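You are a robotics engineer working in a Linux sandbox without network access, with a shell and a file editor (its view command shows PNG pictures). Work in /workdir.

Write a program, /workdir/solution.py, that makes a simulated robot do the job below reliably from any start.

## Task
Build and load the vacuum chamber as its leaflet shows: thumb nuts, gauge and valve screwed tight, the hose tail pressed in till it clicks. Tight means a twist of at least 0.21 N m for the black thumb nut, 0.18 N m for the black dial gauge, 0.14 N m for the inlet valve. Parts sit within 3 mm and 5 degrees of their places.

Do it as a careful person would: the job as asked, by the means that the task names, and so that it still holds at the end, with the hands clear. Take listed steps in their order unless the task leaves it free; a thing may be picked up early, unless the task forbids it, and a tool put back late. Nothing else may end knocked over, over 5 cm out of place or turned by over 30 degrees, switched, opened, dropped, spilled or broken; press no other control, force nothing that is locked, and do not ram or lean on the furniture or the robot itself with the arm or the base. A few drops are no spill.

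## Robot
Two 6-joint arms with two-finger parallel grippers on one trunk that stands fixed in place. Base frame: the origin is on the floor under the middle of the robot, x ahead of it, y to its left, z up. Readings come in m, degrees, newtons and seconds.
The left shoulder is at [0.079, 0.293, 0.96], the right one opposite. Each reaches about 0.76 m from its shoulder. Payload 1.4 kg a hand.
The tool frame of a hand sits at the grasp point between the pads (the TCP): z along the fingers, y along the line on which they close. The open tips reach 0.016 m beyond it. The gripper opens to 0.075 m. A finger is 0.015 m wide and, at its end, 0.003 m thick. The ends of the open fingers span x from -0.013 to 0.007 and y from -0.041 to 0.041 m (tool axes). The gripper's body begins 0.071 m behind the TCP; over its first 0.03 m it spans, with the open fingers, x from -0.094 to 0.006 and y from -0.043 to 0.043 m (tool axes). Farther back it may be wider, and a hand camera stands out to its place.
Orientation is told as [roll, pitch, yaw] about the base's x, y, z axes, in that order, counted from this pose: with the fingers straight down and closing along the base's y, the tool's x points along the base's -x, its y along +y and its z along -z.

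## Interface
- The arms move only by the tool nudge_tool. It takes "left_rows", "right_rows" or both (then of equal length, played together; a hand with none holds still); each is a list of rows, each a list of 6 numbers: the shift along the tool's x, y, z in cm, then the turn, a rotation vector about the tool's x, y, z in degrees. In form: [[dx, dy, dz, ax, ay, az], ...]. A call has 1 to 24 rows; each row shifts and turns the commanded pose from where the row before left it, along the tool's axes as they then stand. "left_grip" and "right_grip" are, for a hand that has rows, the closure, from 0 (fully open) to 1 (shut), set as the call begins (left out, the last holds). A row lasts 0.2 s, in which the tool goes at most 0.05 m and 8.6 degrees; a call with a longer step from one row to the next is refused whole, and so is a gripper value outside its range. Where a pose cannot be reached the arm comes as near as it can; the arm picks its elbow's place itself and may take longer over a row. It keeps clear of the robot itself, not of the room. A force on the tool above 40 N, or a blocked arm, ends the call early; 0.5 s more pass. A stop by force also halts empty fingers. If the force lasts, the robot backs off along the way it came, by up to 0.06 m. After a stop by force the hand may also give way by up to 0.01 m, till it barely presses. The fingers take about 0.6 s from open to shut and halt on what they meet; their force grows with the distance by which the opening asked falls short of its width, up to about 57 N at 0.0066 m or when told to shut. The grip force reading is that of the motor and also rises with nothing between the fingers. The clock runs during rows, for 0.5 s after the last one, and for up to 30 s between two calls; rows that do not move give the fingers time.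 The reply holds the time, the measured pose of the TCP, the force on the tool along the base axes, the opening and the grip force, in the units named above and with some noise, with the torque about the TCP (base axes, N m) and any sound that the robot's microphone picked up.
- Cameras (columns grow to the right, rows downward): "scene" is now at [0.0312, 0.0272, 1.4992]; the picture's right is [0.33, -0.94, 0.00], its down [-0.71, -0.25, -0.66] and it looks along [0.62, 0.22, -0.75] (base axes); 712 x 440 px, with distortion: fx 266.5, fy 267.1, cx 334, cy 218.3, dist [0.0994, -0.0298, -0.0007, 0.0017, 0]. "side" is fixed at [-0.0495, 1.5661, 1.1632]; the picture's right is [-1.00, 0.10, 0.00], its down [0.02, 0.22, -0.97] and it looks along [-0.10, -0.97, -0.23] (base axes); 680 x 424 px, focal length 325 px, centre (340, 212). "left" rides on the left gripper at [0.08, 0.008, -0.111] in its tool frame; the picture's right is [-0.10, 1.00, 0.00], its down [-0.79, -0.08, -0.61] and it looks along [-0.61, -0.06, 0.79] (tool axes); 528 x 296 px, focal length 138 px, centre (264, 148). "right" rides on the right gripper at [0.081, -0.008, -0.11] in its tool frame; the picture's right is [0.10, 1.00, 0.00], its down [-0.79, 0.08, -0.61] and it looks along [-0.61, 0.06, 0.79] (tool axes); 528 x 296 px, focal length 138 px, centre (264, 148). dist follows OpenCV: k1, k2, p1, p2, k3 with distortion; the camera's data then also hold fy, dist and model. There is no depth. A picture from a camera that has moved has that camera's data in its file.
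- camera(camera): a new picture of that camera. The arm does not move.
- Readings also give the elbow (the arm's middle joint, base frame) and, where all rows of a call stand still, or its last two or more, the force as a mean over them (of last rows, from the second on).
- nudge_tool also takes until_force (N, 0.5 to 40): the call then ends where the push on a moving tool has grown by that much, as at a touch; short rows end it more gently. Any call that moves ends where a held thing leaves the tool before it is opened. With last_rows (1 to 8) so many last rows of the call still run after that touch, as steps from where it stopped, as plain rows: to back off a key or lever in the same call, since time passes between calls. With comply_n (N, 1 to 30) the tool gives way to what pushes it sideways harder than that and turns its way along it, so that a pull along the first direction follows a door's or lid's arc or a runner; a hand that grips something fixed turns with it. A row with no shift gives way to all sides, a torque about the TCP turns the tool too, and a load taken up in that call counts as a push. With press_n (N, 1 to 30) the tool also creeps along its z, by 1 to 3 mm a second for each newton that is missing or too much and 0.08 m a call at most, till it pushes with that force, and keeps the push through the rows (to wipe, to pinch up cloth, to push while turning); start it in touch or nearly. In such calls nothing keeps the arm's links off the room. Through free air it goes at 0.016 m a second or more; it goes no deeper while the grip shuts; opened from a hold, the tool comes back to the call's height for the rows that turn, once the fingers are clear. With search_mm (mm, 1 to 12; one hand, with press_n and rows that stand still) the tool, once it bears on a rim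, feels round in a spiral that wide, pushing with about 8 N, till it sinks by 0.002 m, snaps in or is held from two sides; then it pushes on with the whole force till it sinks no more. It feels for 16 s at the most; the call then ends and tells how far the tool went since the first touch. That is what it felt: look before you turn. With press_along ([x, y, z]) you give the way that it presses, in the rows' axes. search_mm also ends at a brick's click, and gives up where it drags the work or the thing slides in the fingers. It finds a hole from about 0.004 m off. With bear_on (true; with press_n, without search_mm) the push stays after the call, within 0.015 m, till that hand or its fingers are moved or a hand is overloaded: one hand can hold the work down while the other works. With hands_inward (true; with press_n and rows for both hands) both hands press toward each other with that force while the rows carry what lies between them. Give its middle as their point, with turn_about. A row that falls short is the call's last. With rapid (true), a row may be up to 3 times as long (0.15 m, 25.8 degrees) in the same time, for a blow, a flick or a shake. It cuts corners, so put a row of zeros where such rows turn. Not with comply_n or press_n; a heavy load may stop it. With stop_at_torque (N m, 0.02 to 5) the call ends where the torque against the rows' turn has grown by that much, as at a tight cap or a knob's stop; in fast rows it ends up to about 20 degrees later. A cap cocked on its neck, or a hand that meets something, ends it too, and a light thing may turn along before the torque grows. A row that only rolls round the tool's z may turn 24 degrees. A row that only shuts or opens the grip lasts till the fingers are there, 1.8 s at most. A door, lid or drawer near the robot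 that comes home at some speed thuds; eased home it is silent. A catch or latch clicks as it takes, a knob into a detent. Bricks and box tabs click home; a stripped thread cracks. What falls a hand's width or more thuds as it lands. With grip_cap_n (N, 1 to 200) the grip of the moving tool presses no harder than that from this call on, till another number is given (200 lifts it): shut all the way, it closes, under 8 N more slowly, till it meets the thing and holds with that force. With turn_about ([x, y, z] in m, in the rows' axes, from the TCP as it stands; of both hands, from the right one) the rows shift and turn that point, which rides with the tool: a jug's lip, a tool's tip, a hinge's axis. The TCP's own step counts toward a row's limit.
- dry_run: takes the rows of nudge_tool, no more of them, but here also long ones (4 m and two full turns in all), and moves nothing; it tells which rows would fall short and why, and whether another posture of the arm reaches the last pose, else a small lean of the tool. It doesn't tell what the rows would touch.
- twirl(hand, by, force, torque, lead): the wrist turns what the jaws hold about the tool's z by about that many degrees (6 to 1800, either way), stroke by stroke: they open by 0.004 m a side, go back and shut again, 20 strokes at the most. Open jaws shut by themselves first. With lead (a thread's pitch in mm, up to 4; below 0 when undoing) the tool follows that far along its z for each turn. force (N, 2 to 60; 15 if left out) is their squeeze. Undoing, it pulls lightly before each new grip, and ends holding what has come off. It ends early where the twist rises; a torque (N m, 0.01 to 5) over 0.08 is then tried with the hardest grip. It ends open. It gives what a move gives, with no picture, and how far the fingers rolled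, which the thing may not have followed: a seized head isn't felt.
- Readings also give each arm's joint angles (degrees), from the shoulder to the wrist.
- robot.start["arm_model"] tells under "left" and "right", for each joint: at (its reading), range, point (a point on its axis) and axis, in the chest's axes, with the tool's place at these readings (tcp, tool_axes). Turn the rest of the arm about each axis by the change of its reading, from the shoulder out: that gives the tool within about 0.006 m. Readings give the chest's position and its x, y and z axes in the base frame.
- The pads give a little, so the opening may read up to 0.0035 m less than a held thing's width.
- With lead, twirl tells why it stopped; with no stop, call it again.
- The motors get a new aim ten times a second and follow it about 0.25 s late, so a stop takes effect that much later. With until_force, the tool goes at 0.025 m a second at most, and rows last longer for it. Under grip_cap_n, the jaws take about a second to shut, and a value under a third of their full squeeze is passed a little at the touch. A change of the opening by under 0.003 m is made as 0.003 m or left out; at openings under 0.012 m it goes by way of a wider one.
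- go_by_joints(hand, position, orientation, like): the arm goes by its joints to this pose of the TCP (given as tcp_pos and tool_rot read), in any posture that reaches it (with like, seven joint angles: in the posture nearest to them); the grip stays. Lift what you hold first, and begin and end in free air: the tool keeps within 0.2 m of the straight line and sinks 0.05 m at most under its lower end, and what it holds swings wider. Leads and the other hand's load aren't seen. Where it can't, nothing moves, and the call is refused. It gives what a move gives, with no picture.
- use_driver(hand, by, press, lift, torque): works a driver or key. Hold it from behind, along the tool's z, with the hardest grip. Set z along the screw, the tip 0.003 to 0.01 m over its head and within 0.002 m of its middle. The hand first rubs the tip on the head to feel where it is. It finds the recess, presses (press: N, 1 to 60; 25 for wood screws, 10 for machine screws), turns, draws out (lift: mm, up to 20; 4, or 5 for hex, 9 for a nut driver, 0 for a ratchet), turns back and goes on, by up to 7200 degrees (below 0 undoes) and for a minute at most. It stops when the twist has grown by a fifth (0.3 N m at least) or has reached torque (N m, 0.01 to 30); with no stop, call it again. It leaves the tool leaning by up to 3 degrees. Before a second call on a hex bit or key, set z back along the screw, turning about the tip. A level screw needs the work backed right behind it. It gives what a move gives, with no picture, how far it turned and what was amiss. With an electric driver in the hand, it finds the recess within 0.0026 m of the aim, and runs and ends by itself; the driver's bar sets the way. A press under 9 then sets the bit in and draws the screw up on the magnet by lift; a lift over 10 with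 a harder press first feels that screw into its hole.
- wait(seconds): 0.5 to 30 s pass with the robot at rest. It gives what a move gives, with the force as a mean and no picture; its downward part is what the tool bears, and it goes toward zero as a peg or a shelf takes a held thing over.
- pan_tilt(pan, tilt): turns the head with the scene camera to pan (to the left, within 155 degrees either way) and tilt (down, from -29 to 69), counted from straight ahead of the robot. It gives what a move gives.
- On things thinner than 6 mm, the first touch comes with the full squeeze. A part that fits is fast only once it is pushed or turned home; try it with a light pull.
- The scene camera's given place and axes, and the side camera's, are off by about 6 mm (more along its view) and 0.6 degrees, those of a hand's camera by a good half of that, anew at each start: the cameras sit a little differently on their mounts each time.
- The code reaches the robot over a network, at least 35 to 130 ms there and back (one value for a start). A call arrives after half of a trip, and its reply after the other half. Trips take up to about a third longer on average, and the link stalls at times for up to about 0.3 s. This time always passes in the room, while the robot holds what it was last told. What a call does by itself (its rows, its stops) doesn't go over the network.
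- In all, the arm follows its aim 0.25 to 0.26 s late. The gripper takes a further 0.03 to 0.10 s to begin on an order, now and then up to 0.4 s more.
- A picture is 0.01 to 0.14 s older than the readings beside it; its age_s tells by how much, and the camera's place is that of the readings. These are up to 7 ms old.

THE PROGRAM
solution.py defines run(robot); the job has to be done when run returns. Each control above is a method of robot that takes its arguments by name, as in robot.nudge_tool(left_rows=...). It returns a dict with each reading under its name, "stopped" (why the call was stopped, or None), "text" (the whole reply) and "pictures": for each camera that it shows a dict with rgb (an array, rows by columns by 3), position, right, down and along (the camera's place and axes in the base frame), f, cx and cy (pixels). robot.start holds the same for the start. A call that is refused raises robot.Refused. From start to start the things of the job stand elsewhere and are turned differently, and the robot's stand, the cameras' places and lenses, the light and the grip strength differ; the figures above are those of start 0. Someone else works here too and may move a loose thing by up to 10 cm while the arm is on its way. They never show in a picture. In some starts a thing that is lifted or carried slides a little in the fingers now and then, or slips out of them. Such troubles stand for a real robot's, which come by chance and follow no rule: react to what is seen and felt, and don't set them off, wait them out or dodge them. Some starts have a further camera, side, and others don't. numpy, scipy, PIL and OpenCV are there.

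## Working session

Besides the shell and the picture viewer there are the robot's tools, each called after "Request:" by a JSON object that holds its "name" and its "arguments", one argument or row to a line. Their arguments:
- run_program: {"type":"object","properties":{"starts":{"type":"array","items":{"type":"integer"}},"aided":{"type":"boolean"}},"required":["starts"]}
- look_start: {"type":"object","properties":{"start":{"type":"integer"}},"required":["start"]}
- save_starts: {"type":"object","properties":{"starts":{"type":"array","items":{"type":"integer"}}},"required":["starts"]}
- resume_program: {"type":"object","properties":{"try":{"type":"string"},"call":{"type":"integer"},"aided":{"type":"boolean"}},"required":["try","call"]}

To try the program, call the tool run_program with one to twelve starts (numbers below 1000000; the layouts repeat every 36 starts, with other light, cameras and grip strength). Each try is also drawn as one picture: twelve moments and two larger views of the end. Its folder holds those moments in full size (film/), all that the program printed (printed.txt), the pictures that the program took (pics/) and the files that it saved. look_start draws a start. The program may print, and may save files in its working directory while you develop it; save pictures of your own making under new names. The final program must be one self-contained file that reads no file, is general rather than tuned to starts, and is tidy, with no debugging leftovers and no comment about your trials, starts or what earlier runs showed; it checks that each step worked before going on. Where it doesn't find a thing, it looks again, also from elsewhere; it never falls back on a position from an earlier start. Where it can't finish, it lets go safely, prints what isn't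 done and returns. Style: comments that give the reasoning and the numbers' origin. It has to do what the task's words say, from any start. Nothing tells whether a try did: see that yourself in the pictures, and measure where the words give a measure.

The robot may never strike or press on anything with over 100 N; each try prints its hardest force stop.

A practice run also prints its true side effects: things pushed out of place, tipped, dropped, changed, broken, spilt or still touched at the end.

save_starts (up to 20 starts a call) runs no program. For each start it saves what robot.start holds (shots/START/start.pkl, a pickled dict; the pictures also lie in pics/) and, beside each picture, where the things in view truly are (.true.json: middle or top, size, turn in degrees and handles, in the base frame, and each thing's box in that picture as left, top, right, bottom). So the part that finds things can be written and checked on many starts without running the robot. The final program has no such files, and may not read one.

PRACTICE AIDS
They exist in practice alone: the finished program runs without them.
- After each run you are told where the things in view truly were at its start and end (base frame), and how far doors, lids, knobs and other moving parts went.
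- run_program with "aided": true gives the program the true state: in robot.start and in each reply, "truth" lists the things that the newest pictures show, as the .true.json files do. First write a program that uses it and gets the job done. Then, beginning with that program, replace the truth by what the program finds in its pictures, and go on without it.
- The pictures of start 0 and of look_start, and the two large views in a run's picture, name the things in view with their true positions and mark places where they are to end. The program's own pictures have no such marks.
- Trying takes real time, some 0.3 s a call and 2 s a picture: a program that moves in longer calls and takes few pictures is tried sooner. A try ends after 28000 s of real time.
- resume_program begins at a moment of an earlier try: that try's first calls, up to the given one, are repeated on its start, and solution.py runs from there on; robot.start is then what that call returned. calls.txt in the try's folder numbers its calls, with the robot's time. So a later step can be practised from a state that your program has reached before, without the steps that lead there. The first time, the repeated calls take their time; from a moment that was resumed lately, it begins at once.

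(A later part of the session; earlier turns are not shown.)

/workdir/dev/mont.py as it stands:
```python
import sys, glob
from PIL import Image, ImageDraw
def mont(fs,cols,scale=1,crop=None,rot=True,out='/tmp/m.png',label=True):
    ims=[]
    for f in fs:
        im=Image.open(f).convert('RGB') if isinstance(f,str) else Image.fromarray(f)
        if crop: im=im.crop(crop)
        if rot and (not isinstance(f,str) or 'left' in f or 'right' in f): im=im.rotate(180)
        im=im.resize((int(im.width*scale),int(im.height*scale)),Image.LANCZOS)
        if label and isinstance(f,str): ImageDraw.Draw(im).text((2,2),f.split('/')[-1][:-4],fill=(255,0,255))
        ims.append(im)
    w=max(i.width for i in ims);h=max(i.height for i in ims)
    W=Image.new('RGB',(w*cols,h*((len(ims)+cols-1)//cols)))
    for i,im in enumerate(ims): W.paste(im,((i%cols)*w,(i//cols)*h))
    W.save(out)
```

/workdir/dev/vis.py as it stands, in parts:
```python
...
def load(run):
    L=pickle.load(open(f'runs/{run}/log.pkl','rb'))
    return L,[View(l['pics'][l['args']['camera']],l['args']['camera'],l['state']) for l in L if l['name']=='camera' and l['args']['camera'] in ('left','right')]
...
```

```bash
cd /workdir; cat dev/lib.py dev/tr.py dev/pk.py dev/n.sh; ls dev; ls runs
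```

```text
"""dev: loads src/*.py into one namespace and adds offline helpers"""
import glob, pickle, sys, os, json
sys.path.insert(0,'/workdir/dev')
for _f in sorted(glob.glob('/workdir/src/*.py')): exec(compile(open(_f).read(),_f,'exec'))
from mont import mont
np.set_printoptions(precision=3,suppress=True,linewidth=170)
def read_tool(s,h): return pose(Rotation.from_euler('xyz',s[h+'_tool_rot'],degrees=True).as_matrix()@FINGERS_DOWN,s[h+'_tcp_pos'])
def draw(v,items,scale=3,boxsize=None,centre=None,masked=True,rot=False,col=(255,0,255)):
    im=cv2.resize(v.rgb,None,fx=scale,fy=scale,interpolation=cv2.INTER_CUBIC); U=[np.zeros((0,2))]
    for m,T in items:
        o=Outline(v,m,T,[i for i in items if i[0] is not m and not isinstance(i[0][0],Wire)],masked); U.append(o.at)
        for u in (o.at+.5)*scale-.5: cv2.circle(im,(int(round(u[0])),int(round(u[1]))),0 if scale<4 else 1,col,-1)
    if boxsize is not None:
        U=np.vstack(U); c=v.project(np.array(centre)) if centre is not None else (U.min(0)+U.max(0))/2 if len(U) else v.middle
        bw,bh=(boxsize,boxsize) if np.isscalar(boxsize) else boxsize
        x0=int(np.clip(c[0]*scale-bw/2,0,im.shape[1]-bw)); y0=int(np.clip(c[1]*scale-bh/2,0,im.shape[0]-bh)); im=im[y0:y0+bh,x0:x0+bw]
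    return np.ascontiguousarray(im[::-1,::-1] if rot else im)
def shape_fit(views,poses,make,P,free,reach=1.5,iters=4,spread=(1,1,1,.2,.2,.2),masked=True,others=(),quiet=False):
    """shape parameters (mm) and one pose per view, each held toward its start"""
    P0=list(poses); W=np.diag(1/(np.array(spread)*np.repeat([MM,DEG],3))**2)
    for it in range(iters):
        nf=len(free); H=np.zeros((nf,nf)); bb=np.zeros(nf); st=[]; ss=0;sw=0
        for v,To,Tp in zip(views,poses,P0):
            mk=(lambda P: make(P,v)) if make.__code__.co_argcount==2 else make
            o=Outline(v,mk(P),To,others,masked); eye=inverse(o.to_camera)[:3,3]; Js=[]
            if len(o.at)<6: st.append((np.zeros((6,6)),np.zeros((6,nf)),np.zeros(6))); continue
            for k in free:
                X2=np.vstack([c for s in mk({**P,k:P[k]+1e-4}) for c in s.curves(eye)])[:,:3]
                Js.append(((o.pixels(X2[o.shown])-o.at)*o.normals).sum(1)/1e-4 if len(X2)==len(o.shown) else np.zeros(len(o.at)))
            Js=np.stack(Js,1); d,w=o.measure(reach); w=o.weights*w/(1+(d/(reach*.5))**2)**2/.25; J=o.jacobian(); back=inverse(To)@Tp
            A=np.linalg.inv(J.T@(J*w[:,None])+W); B=J.T@(Js*w[:,None]); c=J.T@(w*d)+W@np.r_[back[:3,3],turn_vector(back)]
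            H+=Js.T@(Js*w[:,None])-B.T@A@B; bb+=Js.T@(w*d)-B.T@A@c; st.append((A,B,c)); ss+=(w*d*d).sum(); sw+=w.sum()
        x=np.linalg.solve(H+np.eye(nf)*.3,bb)
        P={**P,**{k:P[k]+dx for k,dx in zip(free,x)}}; poses=[To@nudged(A@(c-B@x)) for To,(A,B,c) in zip(poses,st)]
    if not quiet: print({k:round(float(P[k]),2) for k in free},'rms',round(np.sqrt(ss/sw),3))
    return P,poses
def ortho(V,To,z,ext,res=.25,centre=(0,0),mode='median',hide=None):
    xs=np.arange(-ext,ext,res)+res/2; X=np.stack(np.meshgrid(xs+centre[0],-xs+centre[1]),-1); X=np.dstack([X,np.full(X.shape[:2],z)])*MM; out=[]
    for k,v in enumerate(V):
        T=To[k] if isinstance(To,list) else To
        uv=v.project(apply(T,X)); im=sample(v.rgb,uv).astype(np.float32); im[~v.usable(uv)]=np.nan; out.append(im)
    import warnings; warnings.simplefilter('ignore')
    return np.nan_to_num((np.nanmedian if mode=='median' else np.nanmean)(out,0)).clip(0,255).astype(np.uint8)
def ticks(im,x0,y1,res,step=10):
    h,w=im.shape[:2]; im=np.ascontiguousarray(im)
    for x in np.arange(np.ceil(x0/step)*step,x0+w*res,step): u=int((x-x0)/res); cv2.line(im,(u,0),(u,8),(255,0,255)); cv2.putText(im,f'{x:.0f}',(u-8,20),0,.35,(255,0,255))
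    for y in np.arange(np.floor(y1/step)*step,y1-h*res,-step): u=int((y1-y)/res); cv2.line(im,(0,u),(8,u),(255,0,255)); cv2.putText(im,f'{y:.0f}',(10,u+4),0,.35,(255,0,255))
    return im
class FakeLink:
    def __init__(s,start): s.readings=dict(start); s.pic=None
    def call(s,name,**k): return {'pictures':s.pic}
def replay(run,start=None):
    """arms and views of a logged run"""
    L=pickle.load(open(f'/workdir/runs/{run}/log.pkl','rb'))
    st=L[0]['start'] if 'start' in L[0] else pickle.load(open(f'/workdir/shots/{start}/start.pkl','rb'))
    link=FakeLink(st); arms={h:Arm(link,h) for h in ('left','right')}; V=[]
    for i,l in enumerate(L):
        if l['name']=='camera':
            c=l['args']['camera']; link.readings.update(l['state']); link.pic=l['pics']
            V.append(arms[c].look() if c in arms else View(l['pics'][c])); V[-1].index=i; V[-1].state=l['state']
    return L,arms,V
def load1():
    """start 1 close-ups (009) and base views (006), bundle adjusted"""
    L,arms,V=replay('009_start1',1); L6,_,V6=replay('006_start1',1)
    cal,P,P6=pickle.load(open('/workdir/runs/009_start1/cal.pkl','rb'))
    for h in arms: arms[h].offsets,arms[h].mount=cal[h]
    for v,T in zip(V+V6,P+P6): v.T=T
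    return arms,V,V6
def sideview(v,T,xr,zr,res=.25,y=0,step=None):
    """picture resampled on the plane y=const of frame T (mm)"""
    xs=np.arange(xr[0],xr[1],res)+res/2; zs=np.arange(zr[1],zr[0],-res)-res/2
    X,Z=np.meshgrid(xs,zs); P=np.dstack([X,0*X+y,Z])*MM
    uv=v.project(apply(T,P)); im=sample(v.rgb,uv); im[~v.usable(uv)]=0
    return ticks(im,xr[0],zr[1],res,step or (10 if res<.6 else 50))
def facing(v,x,y,z=.74):
    """frame at (x,y,z) whose -y points to the camera"""
    d=np.array([x,y])-v.T[:2,3]; return flat(x,y,z,np.arctan2(d[1],d[0])-np.pi/2)
def top(V,T,z,ext,res=.25,centre=(0,0),mode='median'): return ticks(ortho(V,T,z,ext,res,centre,mode),centre[0]-ext,centre[1]+ext,res)
def show(ims,cols,scale=1,out='/tmp/m.png'): mont([np.ascontiguousarray(i) for i in ims],cols,scale,rot=False,out=out)
def nearest(V,p,n,margin=12):
    vs=[v for v in V if v.arm and v.usable(v.project(np.array(p))+np.array([[0,0],[margin,0],[-margin,0],[0,margin],[0,-margin]])).all()]
    return sorted(vs,key=lambda v:apply(inverse(v.T),p)[2])[:n]
def measure_part(V,make,P,T,free,n=12,others=(),h=.01,spread=(4,4,3,.5,.5,3),reaches=(4,3,2,1.5,1.5),masked=True):
    vs=nearest(V,T[:3,3]+h*EZ,n)
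    for i in range(2):
        f=Fit(vs,make(P),T,spread,others,reaches=reaches if i==0 else (2,1.5),start=None if i==0 else f.T)
        P,poses=shape_fit(vs,[f.T]*len(vs),make,P,free,reach=2 if i==0 else 1.5,iters=4,spread=(1,1,1,.2,.2,.2),others=others,quiet=i==0)
    print('  at',f.T[:3,3]*1000,'yaw',yaw_of(f.T)/DEG,'tilt',tilt_of(f.T)/DEG,'match',round(f.match,2),len(vs))
    return P,vs,poses
from PIL import Image
def load_log(run):
    d=glob.glob(f'/workdir/runs/{int(run):03d}_*')[0] if str(run).isdigit() else f'/workdir/runs/{run}'
    L=pickle.load(open(d+'/log.pkl','rb')); state={}
    fs={c:sorted(glob.glob(d+f'/pics/*_{c}.png'),key=lambda f:int(os.path.basename(f).split('_')[0])) for c in ('left','right','scene','side')}
    for l in L:
        state={**state,**l['reply']}; l['state']=state
        for c,p in (l['reply'].get('pictures') or {}).items():
            if fs[c]: p['file']=fs[c].pop(0)
    return L
def with_rgb(pics): return {c:{**p,'rgb':np.array(Image.open(p['file']).convert('RGB'))} for c,p in pics.items() if 'file' in p}
def log_views(L,cal=None):
    link=FakeLink({**L[0]['reply'],'pictures':with_rgb(L[0]['reply']['pictures'])}); arms={h:Arm(link,h) for h in ('left','right')}; V=[]
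    if cal:
        for h in arms: arms[h].offsets,arms[h].mount,arms[h].chain.root=cal[h]
    for l in L:
        if l['name']=='camera':
            c=l['args']['camera']; link.readings.update(l['state']); link.pic=with_rgb(l['reply']['pictures'])
            V.append(arms[c].look() if c in arms else View(link.pic[c])); V[-1].n=l['n']; V[-1].state=l['state']
    return arms,V
KIND={'chamber base':'base','flat black gasket':'black gasket','red rim gasket':'red gasket','clear chamber tube':'tube','white blank cradle':'cradle','steel sinker weight':'sinker','chamber lid':'lid','maple pen blank':'blank','wide steel washer':'washer','blue sealing ring':'ring','black thumb nut':'nut'}
def truth(s):
    out={}
    for f in glob.glob(f'/workdir/shots/{s}/pics/*.true.json'):
        for t in json.load(open(f))['things']:
            k=KIND.get(t['name'],t['name']); T=flat(*t['centre'][:2],t['foot_top_z'][0],t['yaw']*DEG)
            if k=='lid': T=T@flat(0,-.0125,0)
            if not any(norm(T[:3,3]-U[:3,3])<.005 for U in out.get(k,[])): out.setdefault(k,[]).append(T)
    return out
exec(open('/workdir/dev/tail.py').read().replace('Link.call=_call',''))
def note(*a): print(*[f'{x:.2f}' if isinstance(x,float) else x for x in a])
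def checkpoint(*a): pass
class NoRobot: start={}
def load_state(run,n,cls=None):
    d=glob.glob(f'/workdir/runs/{int(run):03d}_*')[0] if str(run).isdigit() else f'/workdir/runs/{run}'
    return undump(cls or globals().get('Job',Cell),NoRobot(),pickle.load(open(f'{d}/state_{n}.pkl','rb')))
def view_at(L,c,n):
    l=[l for l in L if l['n']==n and l['name']=='camera'][0]; side=l['args']['camera']
    c.link.readings.update(l['state']); pics=with_rgb(l['reply']['pictures']); c.link.call=lambda *a,**k:{'pictures':pics}
    v=c.look({a.side:a for a in c.arms}.get(side)); v.n=n; return v
def cams(L): return [(l['n'],l['args']['camera'][0]) for l in L if l['name']=='camera']
def crop(v,p,scale=8,size=(640,480),items=(),rot=True):
    return draw(v,list(items),scale,size,np.array(p),rot=rot)
"""python dev/tr.py RUN a b kinds(comma) [note regex]: true poses (mm, from the base's middle) where they changed, beside the notes"""
import sys,pickle,re,numpy as np
run,a,b,kinds=sys.argv[1],int(sys.argv[2]),int(sys.argv[3]),sys.argv[4].split(','); rx=sys.argv[5] if len(sys.argv)>5 else 'under|down|FAILED|SITS|PLAN'
every=len(sys.argv)>6
L=pickle.load(open(f'/workdir/runs/{run}/log.pkl','rb')); notes={}
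for l in open(f'/workdir/runs/{run}/notes.txt'):
    m=re.match(r' *(\d+) (.*)',l)
    if m and re.search(rx,m[2]): notes.setdefault(int(m[1]),[]).append(re.sub(r' +',' ',m[2]).replace('[ ','[').replace(' ]',']').strip()[:90])
last={}
for l in L:
    T=l['reply'].get('truth') or []
    base=[t for t in T if t['name']=='chamber base']
    if base: B=np.array(base[0]['centre'])*[1,1,0]
    if not a<=l['n']<=b or not (l['n'] in notes or every): continue
    out=[]
    for k in kinds:
        now=[]
        for t in T:
            if k in t['name'] and not (k=='blank' and 'cradle' in t['name']):
                c=np.round((np.array(t['centre'])-(B if k!='base' else 0))*1000).astype(int); s=f"{k[:3]}({c[0]},{c[1]} z{round(t['foot_top_z'][0]*1000-740)} y{t['yaw']:.0f} t{t['tilt']})"; now.append(s)
                if s not in last.get(k,[]): out.append(s)
        last[k]=now
    if out or l['n'] in notes: print(l['n'],' '.join(out),'|',' ; '.join(notes.get(l['n'],[])))
"""pecks per part: python dev/pk.py RUN..."""
import re,sys,collections
R=collections.defaultdict(list)
for run in sys.argv[1:]:
    n=0
    for l in open(f'/workdir/runs/{run}/notes.txt'):
        n+=bool(re.search(r' under |hook touch',l))
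        m=re.search(r'CHECKPOINT done (.*) wall',l)
        if m: R[m[1]].append(n); n=0
for k,v in R.items(): print(k,v)
awk -v a=$2 -v b=$3 '$1>=a && $1<=b' runs/$1/notes.txt | grep -vE "${4:-kept|sank|CHECKP}" | sed -E 's/ +/ /g; s/\[ /[/g; s/ \]/]/g' | cut -c1-140
aimerr.py
ba.py
base0.py
base1.py
c1.py
c2.py
c3.py
c4.py
c5.py
c6.py
calls.py
common.py
dry.py
dryall.sh
ed.py
fake.py
fing.py
full.py
heldev.py
kin0.py
lib.py
lined.py
mock.py
mont.py
moves.py
n.sh
noway.py
pecks.py
pk.py
resid.py
sc.sh
seek1.py
seek2.py
t1.py
t10.py
t2.py
t3.py
t4.py
t5.py
t6.py
t7.py
t8.py
t9.py
tail.py
times.py
tr.py
tri.py
vis.py
002_start1
003_start1
004_start1
005_start1
006_start1
006_start5
007_start1
008_start1
009_start1
010_start1
011_start0
011_start10
011_start11
011_start12
011_start13
011_start14
011_start2
011_start3
011_start6
011_start8
013_start0
013_start14
013_start3
014_start0
015_start0
016_start0
017_start0
018_start0
019_start0
020_start0
021_start0
022_start0
023_start0
024_start0
025_start0
026_start0
027_start0
028_start0
029_start0
030_start0
031_start0
032_start0
033_start1
033_start14
033_start16
033_start4
033_start6
033_start9
034_start1
034_start14
034_start16
034_start2
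034_start3
034_start4
034_start6
034_start9
035_start12
035_start20
035_start3
035_start6
036_start0
036_start1
036_start3
036_start5
036_start6
036_start7
fake
```

```bash
cd /workdir; python dev/pk.py 036_start0 036_start1 036_start3 036_start5 036_start6 036_start7; df -h /workdir | tail -1; ls -la runs/036_start5 | head -20
```

```text
black gasket [0, 0, 0, 0, 0, 0]
cradle [7, 1, 4, 1, 1, 1]
blank [14, 2, 1, 11, 10, 2, 9, 2, 11, 37, 2, 2, 1, 1, 1, 2, 3]
sinker [1, 2, 3, 1]
tube [1, 1, 1, 1]
red gasket [11, 1, 2, 1]
lid [13, 2, 4, 1]
washer [1, 1, 1, 1, 1, 1, 1, 1, 1, 1, 1, 1]
nut [1, 1, 1, 1, 1, 1, 1, 1, 1]
ring [0, 0, 0, 0, 0]
valve [1, 1]
gauge [3, 19]
tail [1, 2]
/dev/vda        252G  1.8G   80G   3% /
total 10248
drwxr-xr-x  2 agent agent    4096 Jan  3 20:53 .
drwxr-xr-x 69 agent agent    4096 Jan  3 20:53 ..
-rw-r--r--  1 agent agent   39607 Jan  1  1970 calls.txt
-rw-r--r--  1 agent agent 1522425 Jan  1  1970 film.png
-rw-r--r--  1 agent agent 7471838 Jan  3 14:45 log.pkl
-rw-r--r--  1 agent agent   86812 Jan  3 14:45 notes.txt
-rw-r--r--  1 agent agent      33 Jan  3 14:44 printed.txt
-rw-r--r--  1 agent agent  161972 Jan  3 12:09 solution.py
-rw-r--r--  1 agent agent   12917 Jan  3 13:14 state_1018.pkl
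-rw-r--r--  1 agent agent   12917 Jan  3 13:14 state_1028.pkl
-rw-r--r--  1 agent agent   13379 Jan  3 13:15 state_1033.pkl
-rw-r--r--  1 agent agent   12917 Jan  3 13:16 state_1046.pkl
-rw-r--r--  1 agent agent   12762 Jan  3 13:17 state_1061.pkl
-rw-r--r--  1 agent agent   13384 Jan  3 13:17 state_1066.pkl
-rw-r--r--  1 agent agent   11870 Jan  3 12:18 state_108.pkl
-rw-r--r--  1 agent agent   12917 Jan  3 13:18 state_1080.pkl
-rw-r--r--  1 agent agent   12918 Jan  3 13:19 state_1092.pkl
-rw-r--r--  1 agent agent   13385 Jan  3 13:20 state_1099.pkl
-rw-r--r--  1 agent agent   12916 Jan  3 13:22 state_1125.pkl
```

```bash
cd /workdir; cat dev/times.py; grep CHECKPOINT runs/036_start5/notes.txt | grep -E "done|failed" | awk '{$2="";print}' | tr '\n' ';'; tail -2 runs/036_start5/notes.txt; echo; for s in 0 1 3 5 6 7; do tail -1 runs/036_start$s/notes.txt; done
```

```text
import re,sys
rows={}
for run in sys.argv[1:]:
    last=(0,0,0); out=[]
    for l in open(f'/workdir/runs/{run}/notes.txt'):
        m=re.match(r' *(\d+) CHECKPOINT (.*) wall (\d+) clock (.*)',l)
        if m and not m[2].startswith(('took','over','lined')):
            now=(int(m[1]),int(m[3]),float(m[4])); out.append(f"{m[2].replace('done ','')[:10]}:{now[0]-last[0]}c/{now[2]-last[2]:.0f}s/{now[1]-last[1]}w"); last=now
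    print(run,' '.join(out))
87  failed black gasket wall 491 clock 210.80;129  done black gasket wall 670 clock 290.50;175  done cradle wall 850 clock 379.00;329  failed blank wall 1402 clock 610.00;369  done blank wall 1547 clock 669.00;507  failed blank wall 2036 clock 880.20;620  failed blank wall 2403 clock 1040.30;770  failed blank wall 2947 clock 1261.80;870  failed blank wall 3264 clock 1395.30;920  done blank wall 3467 clock 1483.10;967  done blank wall 3667 clock 1562.80;1018  done sinker wall 3882 clock 1661.00;1046  done tube wall 4020 clock 1719.80;1080  done red gasket wall 4157 clock 1781.00;1125  done lid wall 4360 clock 1857.60;1151  done washer wall 4541 clock 1909.00;1175  done washer wall 4658 clock 1953.50;1199  done washer wall 4779 clock 1998.50;1229  done nut wall 4926 clock 2053.20;1281  done nut wall 5478 clock 2214.60;1343  done nut wall 6117 clock 2389.90;1466  done ring wall 7418 clock 2720.60;1497  done ring wall 7704 clock 2772.60;1534  done valve wall 7884 clock 2834.40;1616  done gauge wall 8518 clock 3005.30;1693  done tail wall 9199 clock 3194.40;1704    press 26 [-3.27 -2.66 -9.57] [-0.9 -0.9 21.4] 8.60
1713 wall 9334.79 cpu 336.60

 599 wall 2666.73 cpu 290.77
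1676 wall 7579.16 cpu 389.94
1487 wall 10652.83 cpu 300.38
1713 wall 9334.79 cpu 336.60
1407 wall 9342.14 cpu 289.97
 791 wall 5020.79 cpu 753.91
```

```bash
cd /workdir; cat > /tmp/a.py <<'E'
import pickle,numpy as np,collections
for s in (5,6):
    L=pickle.load(open(f'runs/036_start{s}/log.pkl','rb'))
    A=collections.defaultdict(lambda:np.zeros(4)); pc=0;pw=0
    for l in L[1:]:
        c=l['reply'].get('clock',pc); w=l['wall']
        rows=max(len(l['args'].get('left_rows',[])),len(l['args'].get('right_rows',[])))
        k=l['name']+('' if l['name']!='nudge_tool' else ' rapid' if l['args'].get('rapid') else ' <=2' if rows<=2 else ' <=8' if rows<=8 else ' long')
        A[k]+=[1,c-pc,w-pw,rows*.2]; pc,pw=c,w
    for k,v in A.items(): print(s,k,v.round())
    print(pc,pw)
E
python /tmp/a.py
```

```text
5 go_by_joints [3. 2. 4. 0.]
5 nudge_tool long [ 224. 1006. 2148.  714.]
5 pan_tilt [1. 1. 1. 0.]
5 camera [378.   0. 246.   0.]
5 nudge_tool <=8 [ 522. 1083. 2889.  719.]
5 nudge_tool <=2 [ 453.  576. 1503.  169.]
5 nudge_tool rapid [ 133.  565. 2543.  383.]
3232.6 9334.78882932663
6 go_by_joints [2. 2. 2. 0.]
6 nudge_tool long [ 199.  902. 1994.  634.]
6 pan_tilt [1. 1. 1. 0.]
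6 camera [294.   0. 201.   0.]
6 nudge_tool <=8 [ 398.  847. 2943.  551.]
6 nudge_tool <=2 [ 368.  472. 1301.  137.]
6 nudge_tool rapid [ 146.  606. 2898.  412.]
2829.4 9342.137036085129
```

```bash
cd /workdir; for r in runs/03[3-6]_*; do echo "== $r: $(grep -c 'CHECKPOINT took' $r/notes.txt) takes"; grep -E "FAILED|SLID" $r/notes.txt | sed -E 's/ +/ /g' | cut -c1-90 | head -14 | tr '\n' ';'; echo; done 2>&1 | cut -c1-900
```

```text
== runs/033_start1: 0 takes
 88 FAILED the tail is not where it was;
== runs/033_start14: 0 takes
 97 FAILED the tail is not where it was; 167 FAILED out of the right arm's reach; 260 FAILED out of the left arm's reach;
== runs/033_start16: 0 takes
 86 FAILED the tail is not where it was;
== runs/033_start4: 0 takes
 92 FAILED the tail is not where it was;
== runs/033_start6: 0 takes
 83 FAILED out of the right arm's reach; 93 FAILED the tail is not where it was; 220 FAILED the red gasket is not where it was; 232 FAILED the red gasket is not where it was; 232 FAILED the red gasket is not where it was; 253 FAILED out of the right arm's reach;
== runs/033_start9: 0 takes
 95 FAILED the tail is not where it was; 174 FAILED the cradle is not where it was;
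== runs/034_start1: 6 takes
 37 FAILED the nut is not where it was; 289 FAILED the tube is not seen in the fingers; 309 FAILED the tube is not where it was; 318 FAILED the tube is not where it was;
== runs/034_start14: 19 takes

== runs/034_start16: 20 takes

== runs/034_start2: 7 takes
 425 FAILED the tube is not seen in the fingers;
== runs/034_start3: 4 takes
 303 FAILED the tube is not seen in the fingers;
== runs/034_start4: 7 takes
 593 FAILED the tube does not go into its seat;
== runs/034_start6: 19 takes
 108 FAILED the cradle is not where it was;
== runs/034_start9: 20 takes
 37 FAILED the nut is not where it was; 308 FAILED the fingers closed to 21.7 mm on the sinker;
== runs/035_start12: 6 takes

== runs/035_start20: 6 takes
 103 FAILED the base is not where it was; 311 FAILED the nut is not where it was;
== runs/035_start3: 6 takes
 310 FAILED the washer does not go into its seat;
== runs/035_start6: 6 takes
 252 FAILED the nut is not where it was;
== runs/036_start0: 5 takes
 326 FAILED the blank does not go into its seat; 536 FAILED the blank has not stayed in its place; 545 FAILED neither hand can take the blank; 554 FAILED neither hand can take the blank; 563 FAILED neither hand can take the blank; 568 FAILED neither hand can take the blank; 575 FAILED neither hand can take the blank; 582 FAILED neither hand can take the blank; 589 FAILED neither hand can take the blank; 595 FAILED neither hand can take the blank;
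== runs/036_start1: 5 takes
 156 FAILED the right arm was stopped: stopped in row 9 (right hand): the held thing left ; 192 FAILED the fingers closed to 0.0 mm on the blank; 215 FAILED the blank is not where it was; 239 FAILED neither hand can take the blank; 843 FAILED the blank does not go into its seat;1041 FAILED the blank does not go into its seat;1082 SLID;1536 FAILED the blank does not go into its seat;1560 FAILED the blank does not go into its seat;1567 FAILED the right arm was stopped: out of reach;1590 FAILED the blank does not go into its seat;1595 FAILED the right arm was stopped: out of reach;1657 FAILED the blank does not go into its seat;1669 FAILED the blank is not where it was;
== runs/036_start3: 16 takes
 611 FAILED the red gasket does not go into its seat; 819 FAILED the lid does not go into its seat;1317 FAILED the ring has not stayed in its place;1343 FAILED the fingers closed to 25.8 mm on the ring;1369 FAILED the fingers closed to 25.6 mm on the ring;1394 FAILED the fingers closed to 27.7 mm on the ring;1408 FAILED the fingers closed to 25.8 mm on the ring;1424 FAILED the fingers closed to 28.8 mm on the ring;1448 FAILED the fingers closed to 25.8 mm on the ring;1465 FAILED the fingers closed to 27.3 mm on the ring;1482 FAILED the fingers closed to 29.4 mm on the ring;
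== runs/036_start5: 22 takes
 87 FAILED the left arm was stopped: stopped in row 7 (left hand): the held thing left the; 329 FAILED the blank does not go into its seat; 507 FAILED the blank does not go into its seat; 620 FAILED the blank does not go into its seat; 770 FAILED the blank does not go into its seat; 870 FAILED the blank does not go into its seat;
== runs/036_start6: 20 takes
 354 FAILED the red gasket is not where it was; 740 FAILED the fingers have slipped off the nut;1110 FAILED the gauge does not go into its seat;1277 FAILED the gauge does not go into its seat;
== runs/036_start7: 14 takes
 384 FAILED the fingers do not get round the red gasket; 633 FAILED the base is not where it was; 635 FAILED no clear way for the left arm; 638 FAILED no clear way for the left arm; 641 FAILED the nut can't be set in with this grip; 644 FAILED no clear way for the left arm; 647 FAILED the nut can't be set in with this grip; 680 FAILED the base is not where it was; 758 FAILED the base is not where it was; 787 FAILED no clear way for the right arm;
```

```bash
cd /workdir; for s in 3 5 6 7; do grep -E "hook (touch|swept|level)| down " runs/036_start$s/notes.txt | sed -E 's/ +/ /g; s/\[ /[/g; s/ \]/]/g' | awk '/touch/{printf "\n"; on=1} on{sub(/ tip.*/,""); sub(/^ ?[0-9]+ /,""); sub(/hook /,""); sub(/\] \[.*/,"]"); printf "%s ", $0} /down/{on=0}' ; done | cut -c1-200
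```

```text
touch [-3.91 -0.61 0.71] swept2.5 [-0.71 -0.31 -5.82] level [-1.52 -1.64 -15.34] down [0.08 -1.85 3.98] 
touch [-3.74 0.49 1.09] swept2.5 [-1.75 -0.39 -2.49] level [-2.66 -1.93 -11.12] down [0.32 -2.95 -1.33] 
touch [-3.79 0.04 1.34] swept2.5 [-4.6 0.28 -3.91] level [-5.36 -0.27 -11.98] down [-1.39 -4.08 -0.42] 
touch [-3.98 -0.3 -0.68] swept2.5 [0.64 -0.03 -5.38] level [-1.43 0.9 -13.98] down [-0.3 1.5 -1.52] 
touch [-3.86 0.33 0.36] swept2.5 [-0.15 0.36 -3.95] level [-1.96 0.68 -12.61] down [-1.59 0.49 -0.52] 
touch [-3.84 -0.23 1.77] swept2.5 [-3.09 0.1 -1.31] level [-1.74 -1.48 -8.36] down [-0.03 -1.15 -1.54] 
touch [-3.41 -0.02 1.25] swept2.5 [1.17 -0.15 -3.52] level [-0.44 -0.91 -12.03] down [1.03 -0.06 3.9] 
touch [-4.26 -0.27 0.57] swept2.5 [0.58 0.22 -3.37] level [-0.73 -0.71 -10.09] down [1.36 -1.26 1.46] 
touch [-4.46 -0.95 -1.07] swept2.5 [-0.1 -0.16 -5.63] level [-1.76 0.5 -15.74] down [0.09 -0.56 1.67] 
touch [-3.64 0.09 -0.24] swept2.5 [1.45 0.12 -4.06] level [-0.72 -1.52 -11.39] down [1.25 -0.81 3.93] 
touch [-3.84 -0.62 -0.61] swept2.5 [-0.93 0.37 -5.27] level [-2.52 -1.58 -14.37] down [-0.08 -2.4 -0.8] 
touch [-4.14 0.09 -0.03] swept2.5 [-0.38 0.59 -3.1] level [-2.27 1.3 -12.4] down [-0.7 2.37 -0.38] 
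touch [-3.76 -0.08 0.14] swept2.5 [0.69 0.73 -4.91] level [-1.07 0.66 -15.75] down [0.61 -0.09 1.81] 
touch [-3.52 0.67 -0.03] swept2.5 [0.17 1.49 -5.35] level [-1.26 2.27 -13.44] down [-0.68 -0.88 -1.03] 
touch [-4.25 1.33 -1.02] swept2.5 [-1.06 1.01 -1.5] swept4 [0.72 1.05 -4.01] level [-1.42 1.63 -12.42] down [-0.89 0.76 1.36] 
touch [-3.66 -0.78 0.87] swept2.5 [-0.25 -0.55 -2.98] level [-1.92 0.26 -11.58] down [-1.55 0.14 -0.53] 
touch [-3.9 -0.17 0.3] swept2.5 [-1.25 0.46 -3.38] level [-2.13 0.05 -11.33] down [-1.93 1.15 -0.08] 
touch [-4.59 -0.11 -0.58] swept2.5 [-1.18 -0.57 -0.84] swept4 [1.38 -2.37 -5.02] level [-0.32 -2.64 -13.85] down [0.46 -0.5 -0.6] 
touch [-4.23 -0.45 -1.08] swept2.5 [1.49 -0.69 -4.2] level [-0.38 0.76 -14.31] down [1.07 0.6 0.82] 
touch [-4.63 -1.14 -1.] swept2.5 [0.8 -1.04 -1.83] swept4 [2.69 -1.36 -9.47] level [1.19 -1.94 -16.69] down [0.7 -1.75 3.58] 
touch [-14.24 -1.4 4.65] swept2.5 [-4.87 -3.16 -5.72] level [0.8 -10.43 -19.61] down [-2.42 -2.19 -2.66] 
```

```bash
cd /workdir; for s in 5 6 3; do echo "== $s"; grep -E "turned|CRANK" runs/036_start$s/notes.txt | sed -E 's/ +/ /g' | awk '/CRANK/{printf "\n%s %s span %s lean %s: ", $3,$4,$5,$6; next} {printf "%d:%s ", $4,$8}' | cut -c1-620; echo; done
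```

```text
== 5

nut right span 215.00 lean 18.00: 215:0.06 430:0.08 645:0.08 860:0.10 1075:0.04 1290:0.07 1505:0.05 1720:0.04 1935:0.08 2044:0.07 
nut left span 220.00 lean 18.00: 219:0.04 439:0.07 659:0.04 879:0.06 1099:0.08 1319:0.02 1539:0.08 1759:0.08 1979:0.05 2044:0.05 
nut right span 140.00 lean 30.00: 139:0.09 279:0.04 419:0.08 559:0.04 699:0.07 839:0.04 978:0.02 1118:0.03 1258:0.07 1398:0.05 1538:0.02 1678:0.10 1817:0.03 1957:0.06 2044:0.06 2095:0.01 2145:0.09 2190:0.16 2225:0.39 
nut right span 215.00 lean 18.00: 2094:0.13 2133:0.25 2154:0.33 2163:0.31 2175:0.45 
nut left span 220.00 lean 18.00: 2094:0.07 2142:0.17 2173:0.41 
nut right span 150.00 lean 36.00: 2231:0.45 
nut right span 215.00 lean 18.00: 2181:0.47 
valve right span 160.00 lean 18.00: 159:0.04 319:0.04 479:0.05 638:0.08 797:0.05 957:0.06 1006:0.05 1047:0.03 1090:0.39 
gauge left span 150.00 lean 24.00: 144:0.06 234:0.05 324:0.08 415:0.04 504:0.04 594:0.05 684:0.03 774:0.08 864:0.10 954:0.04 1003:0.05 1044:0.00 1089:0.97 

== 6

nut right span 215.00 lean 18.00: 215:0.03 430:0.07 645:0.08 860:0.07 1075:0.06 1290:0.09 1506:0.03 1721:0.06 1937:0.06 2044:0.07 
nut left span 225.00 lean 6.00: 224:0.08 449:0.04 674:0.09 898:0.06 1123:0.02 1347:0.06 1572:0.05 1797:0.05 2021:0.05 2044:0.07 
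nut right span 140.00 lean 36.00: 139:0.09 279:0.05 419:0.04 559:0.02 698:-0.02 838:0.06 977:0.10 
nut right span 140.00 lean 36.00: 1117:0.07 1257:0.06 1397:0.00 1537:0.04 1676:0.07 1816:0.03 1956:0.08 2045:0.05 2096:-0.03 2146:0.06 2197:0.04 2236:0.03 2286:0.06 2336:0.08 2376:0.19 2406:0.51 
nut right span 215.00 lean 18.00: 2094:0.15 2130:0.22 2156:0.42 
nut left span 210.00 lean 12.00: 2095:0.06 2144:0.22 2168:0.46 
nut right span 140.00 lean 36.00: 2411:0.54 
nut right span 215.00 lean 18.00: 2162:0.33 2172:0.42 
valve right span 160.00 lean 24.00: 159:0.06 319:0.07 478:0.08 638:0.02 797:0.08 957:0.09 1006:0.04 1048:0.06 1088:0.16 1111:0.59 
gauge right span 140.00 lean 30.00: 67:0.07 157:0.07 246:0.04 337:0.07 427:0.04 517:0.02 607:0.05 697:0.05 787:0.04 877:0.06 966:0.00 1016:0.07 1058:0.08 1096:0.84 

== 3

nut left span 200.00 lean 12.00: 200:0.04 399:0.07 599:0.06 799:0.05 999:0.04 1199:0.06 1399:0.08 1599:0.06 1799:0.04 1999:0.08 2044:0.01 
nut left span 215.00 lean 18.00: 215:0.08 430:0.07 645:0.08 860:0.05 1075:0.04 1291:0.09 1506:0.09 1721:0.04 1937:0.07 2044:0.05 
nut left span 140.00 lean 42.00: 140:0.04 280:0.05 421:0.09 561:0.09 702:0.05 842:0.08 982:0.03 1122:0.06 1263:0.05 1403:0.06 1544:0.06 1684:0.09 1825:0.07 1965:0.06 2045:0.08 2095:0.04 2146:0.14 2184:0.24 2208:0.20 2236:0.08 2283:0.14 2321:0.14 2360:0.14 2399:0.13 2438:0.19 2469:0.06 2499:0.14 2538:0.17 2571:0.14 2610:0.18 2638:0.11 2681:0.15 2718:0.14 2757:0.13 2778:0.09 2823:0.16 2858:0.21 2887:0.18 2917:0.10 2962:0.14 3000:0.16 3035:0.15 3057:0.10 3101:0.13 3141:0.15 3178:0.16 3214:0.03 3264:0.14 3302:0.13 3342:0.27 3361:0.20 3390:0.47 
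nut left span 210.00 lean 12.00: 2091:0.41 
nut left span 215.00 lean 18.00: 2093:0.26 2112:0.31 2124:0.47 
nut left span 140.00 lean 42.00: 3398:0.20 3425:0.87 
nut left span 210.00 lean 12.00: 2098:0.18 2129:0.42 
```

```bash
cd /workdir; grep -n "CRANK" runs/036_start3/notes.txt | cut -c1-50; python dev/tr.py 036_start3 960 1290 nut,lid,red,washer 'turned|CRANK' | sed -E 's/lag.*Mz/Mz/; s/ F \[.*//' | cut -c1-170 | awk 'NR<6 || NR%3==0' | head -50
```

```text
782:1006 CRANK nut left 200.00 12.00
835:1059 CRANK nut left 215.00 18.00
890:1122 CRANK nut left 140.00 42.00
972:1236 CRANK nut left 210.00 12.00
977:1246 CRANK nut left 215.00 18.00
987:1257 CRANK nut left 140.00 42.00
1005:1278 CRANK nut left 210.00 12.00
1006 nut(-77,242 z0 y67 t0) lid(13,0 z131 y-96 t0) red(0,0 z121 y128 t0) was(-53,-51 z137 y-66 t0) was(-41,61 z137 y-47 t0) was(74,-7 z137 y-55 t0) | CRANK nut left 200.0
1010  | turned nut 200.17 Mz 0.04
1012  | turned nut 399.84 Mz 0.07
1014  | turned nut 599.76 Mz 0.06
1016  | turned nut 799.89 Mz 0.05
1018  | turned nut 999.45 Mz 0.04
1024  | turned nut 1599.38 Mz 0.06
1030 was(74,-7 z137 y-55 t0) | turned nut 2044.69 Mz 0.01
1065 nut(-42,62 z145 y-28 t0) | turned nut 430.66 Mz 0.07
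1071 nut(-42,62 z143 y48 t0) | turned nut 1075.82 Mz 0.04
1077 nut(-42,62 z140 y123 t0) | turned nut 1721.96 Mz 0.04
1122 nut(-41,62 z139 y162 t0) | CRANK nut left 140.00 42.00
1138 was(-41,62 z137 y-48 t0) | turned nut 421.19 Mz 0.09
1147  | turned nut 842.44 Mz 0.08
1156 was(-41,62 z137 y-46 t0) | turned nut 1263.31 Mz 0.05
1165  | turned nut 1684.65 Mz 0.09
1174  | turned nut 2045.09 Mz 0.08
1180 red(1,-1 z121 y126 t0) | turned nut 2184.80 Mz 0.24
1185 lid(12,-2 z131 y-97 t0) was(-53,-51 z137 y-70 t0) was(-41,61 z137 y-47 t0) | turned nut 2283.36 Mz 0.14
1190 red(1,0 z121 y126 t0) was(-53,-52 z137 y-70 t0) was(-41,61 z137 y-46 t0) was(74,-7 z137 y-56 t0) | turned nut 2399.00 Mz 0.13
1193 was(74,-7 z137 y-56 t0) | turned nut 2499.25 Mz 0.14
1198 was(-52,-52 z137 y-71 t0) | turned nut 2610.27 Mz 0.18
1203 was(-52,-52 z137 y-71 t0) was(73,-7 z137 y-55 t0) | turned nut 2718.65 Mz 0.14
1208 lid(13,-1 z131 y-96 t0) was(-52,-51 z137 y-71 t0) | turned nut 2823.79 Mz 0.16
1211  | turned nut 2917.63 Mz 0.10
1216  | turned nut 3035.88 Mz 0.15
1221 lid(13,-1 z131 y-96 t0) was(-52,-52 z137 y-72 t0) | turned nut 3141.55 Mz 0.15
1226  | turned nut 3264.64 Mz 0.14
1231  | turned nut 3361.71 Mz 0.20
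1242  | turned nut 2091.87 Mz 0.41
1253 nut(-42,61 z139 y95 t0) | turned nut 2112.61 Mz 0.31
1272 nut(-42,61 z139 y84 t0) lid(13,-1 z130 y-96 t0) was(74,-7 z136 y-55 t0) | turned nut 3398.29 Mz 0.20
1283 was(73,-7 z137 y-55 t0) | turned nut 2098.91 Mz 0.18
```

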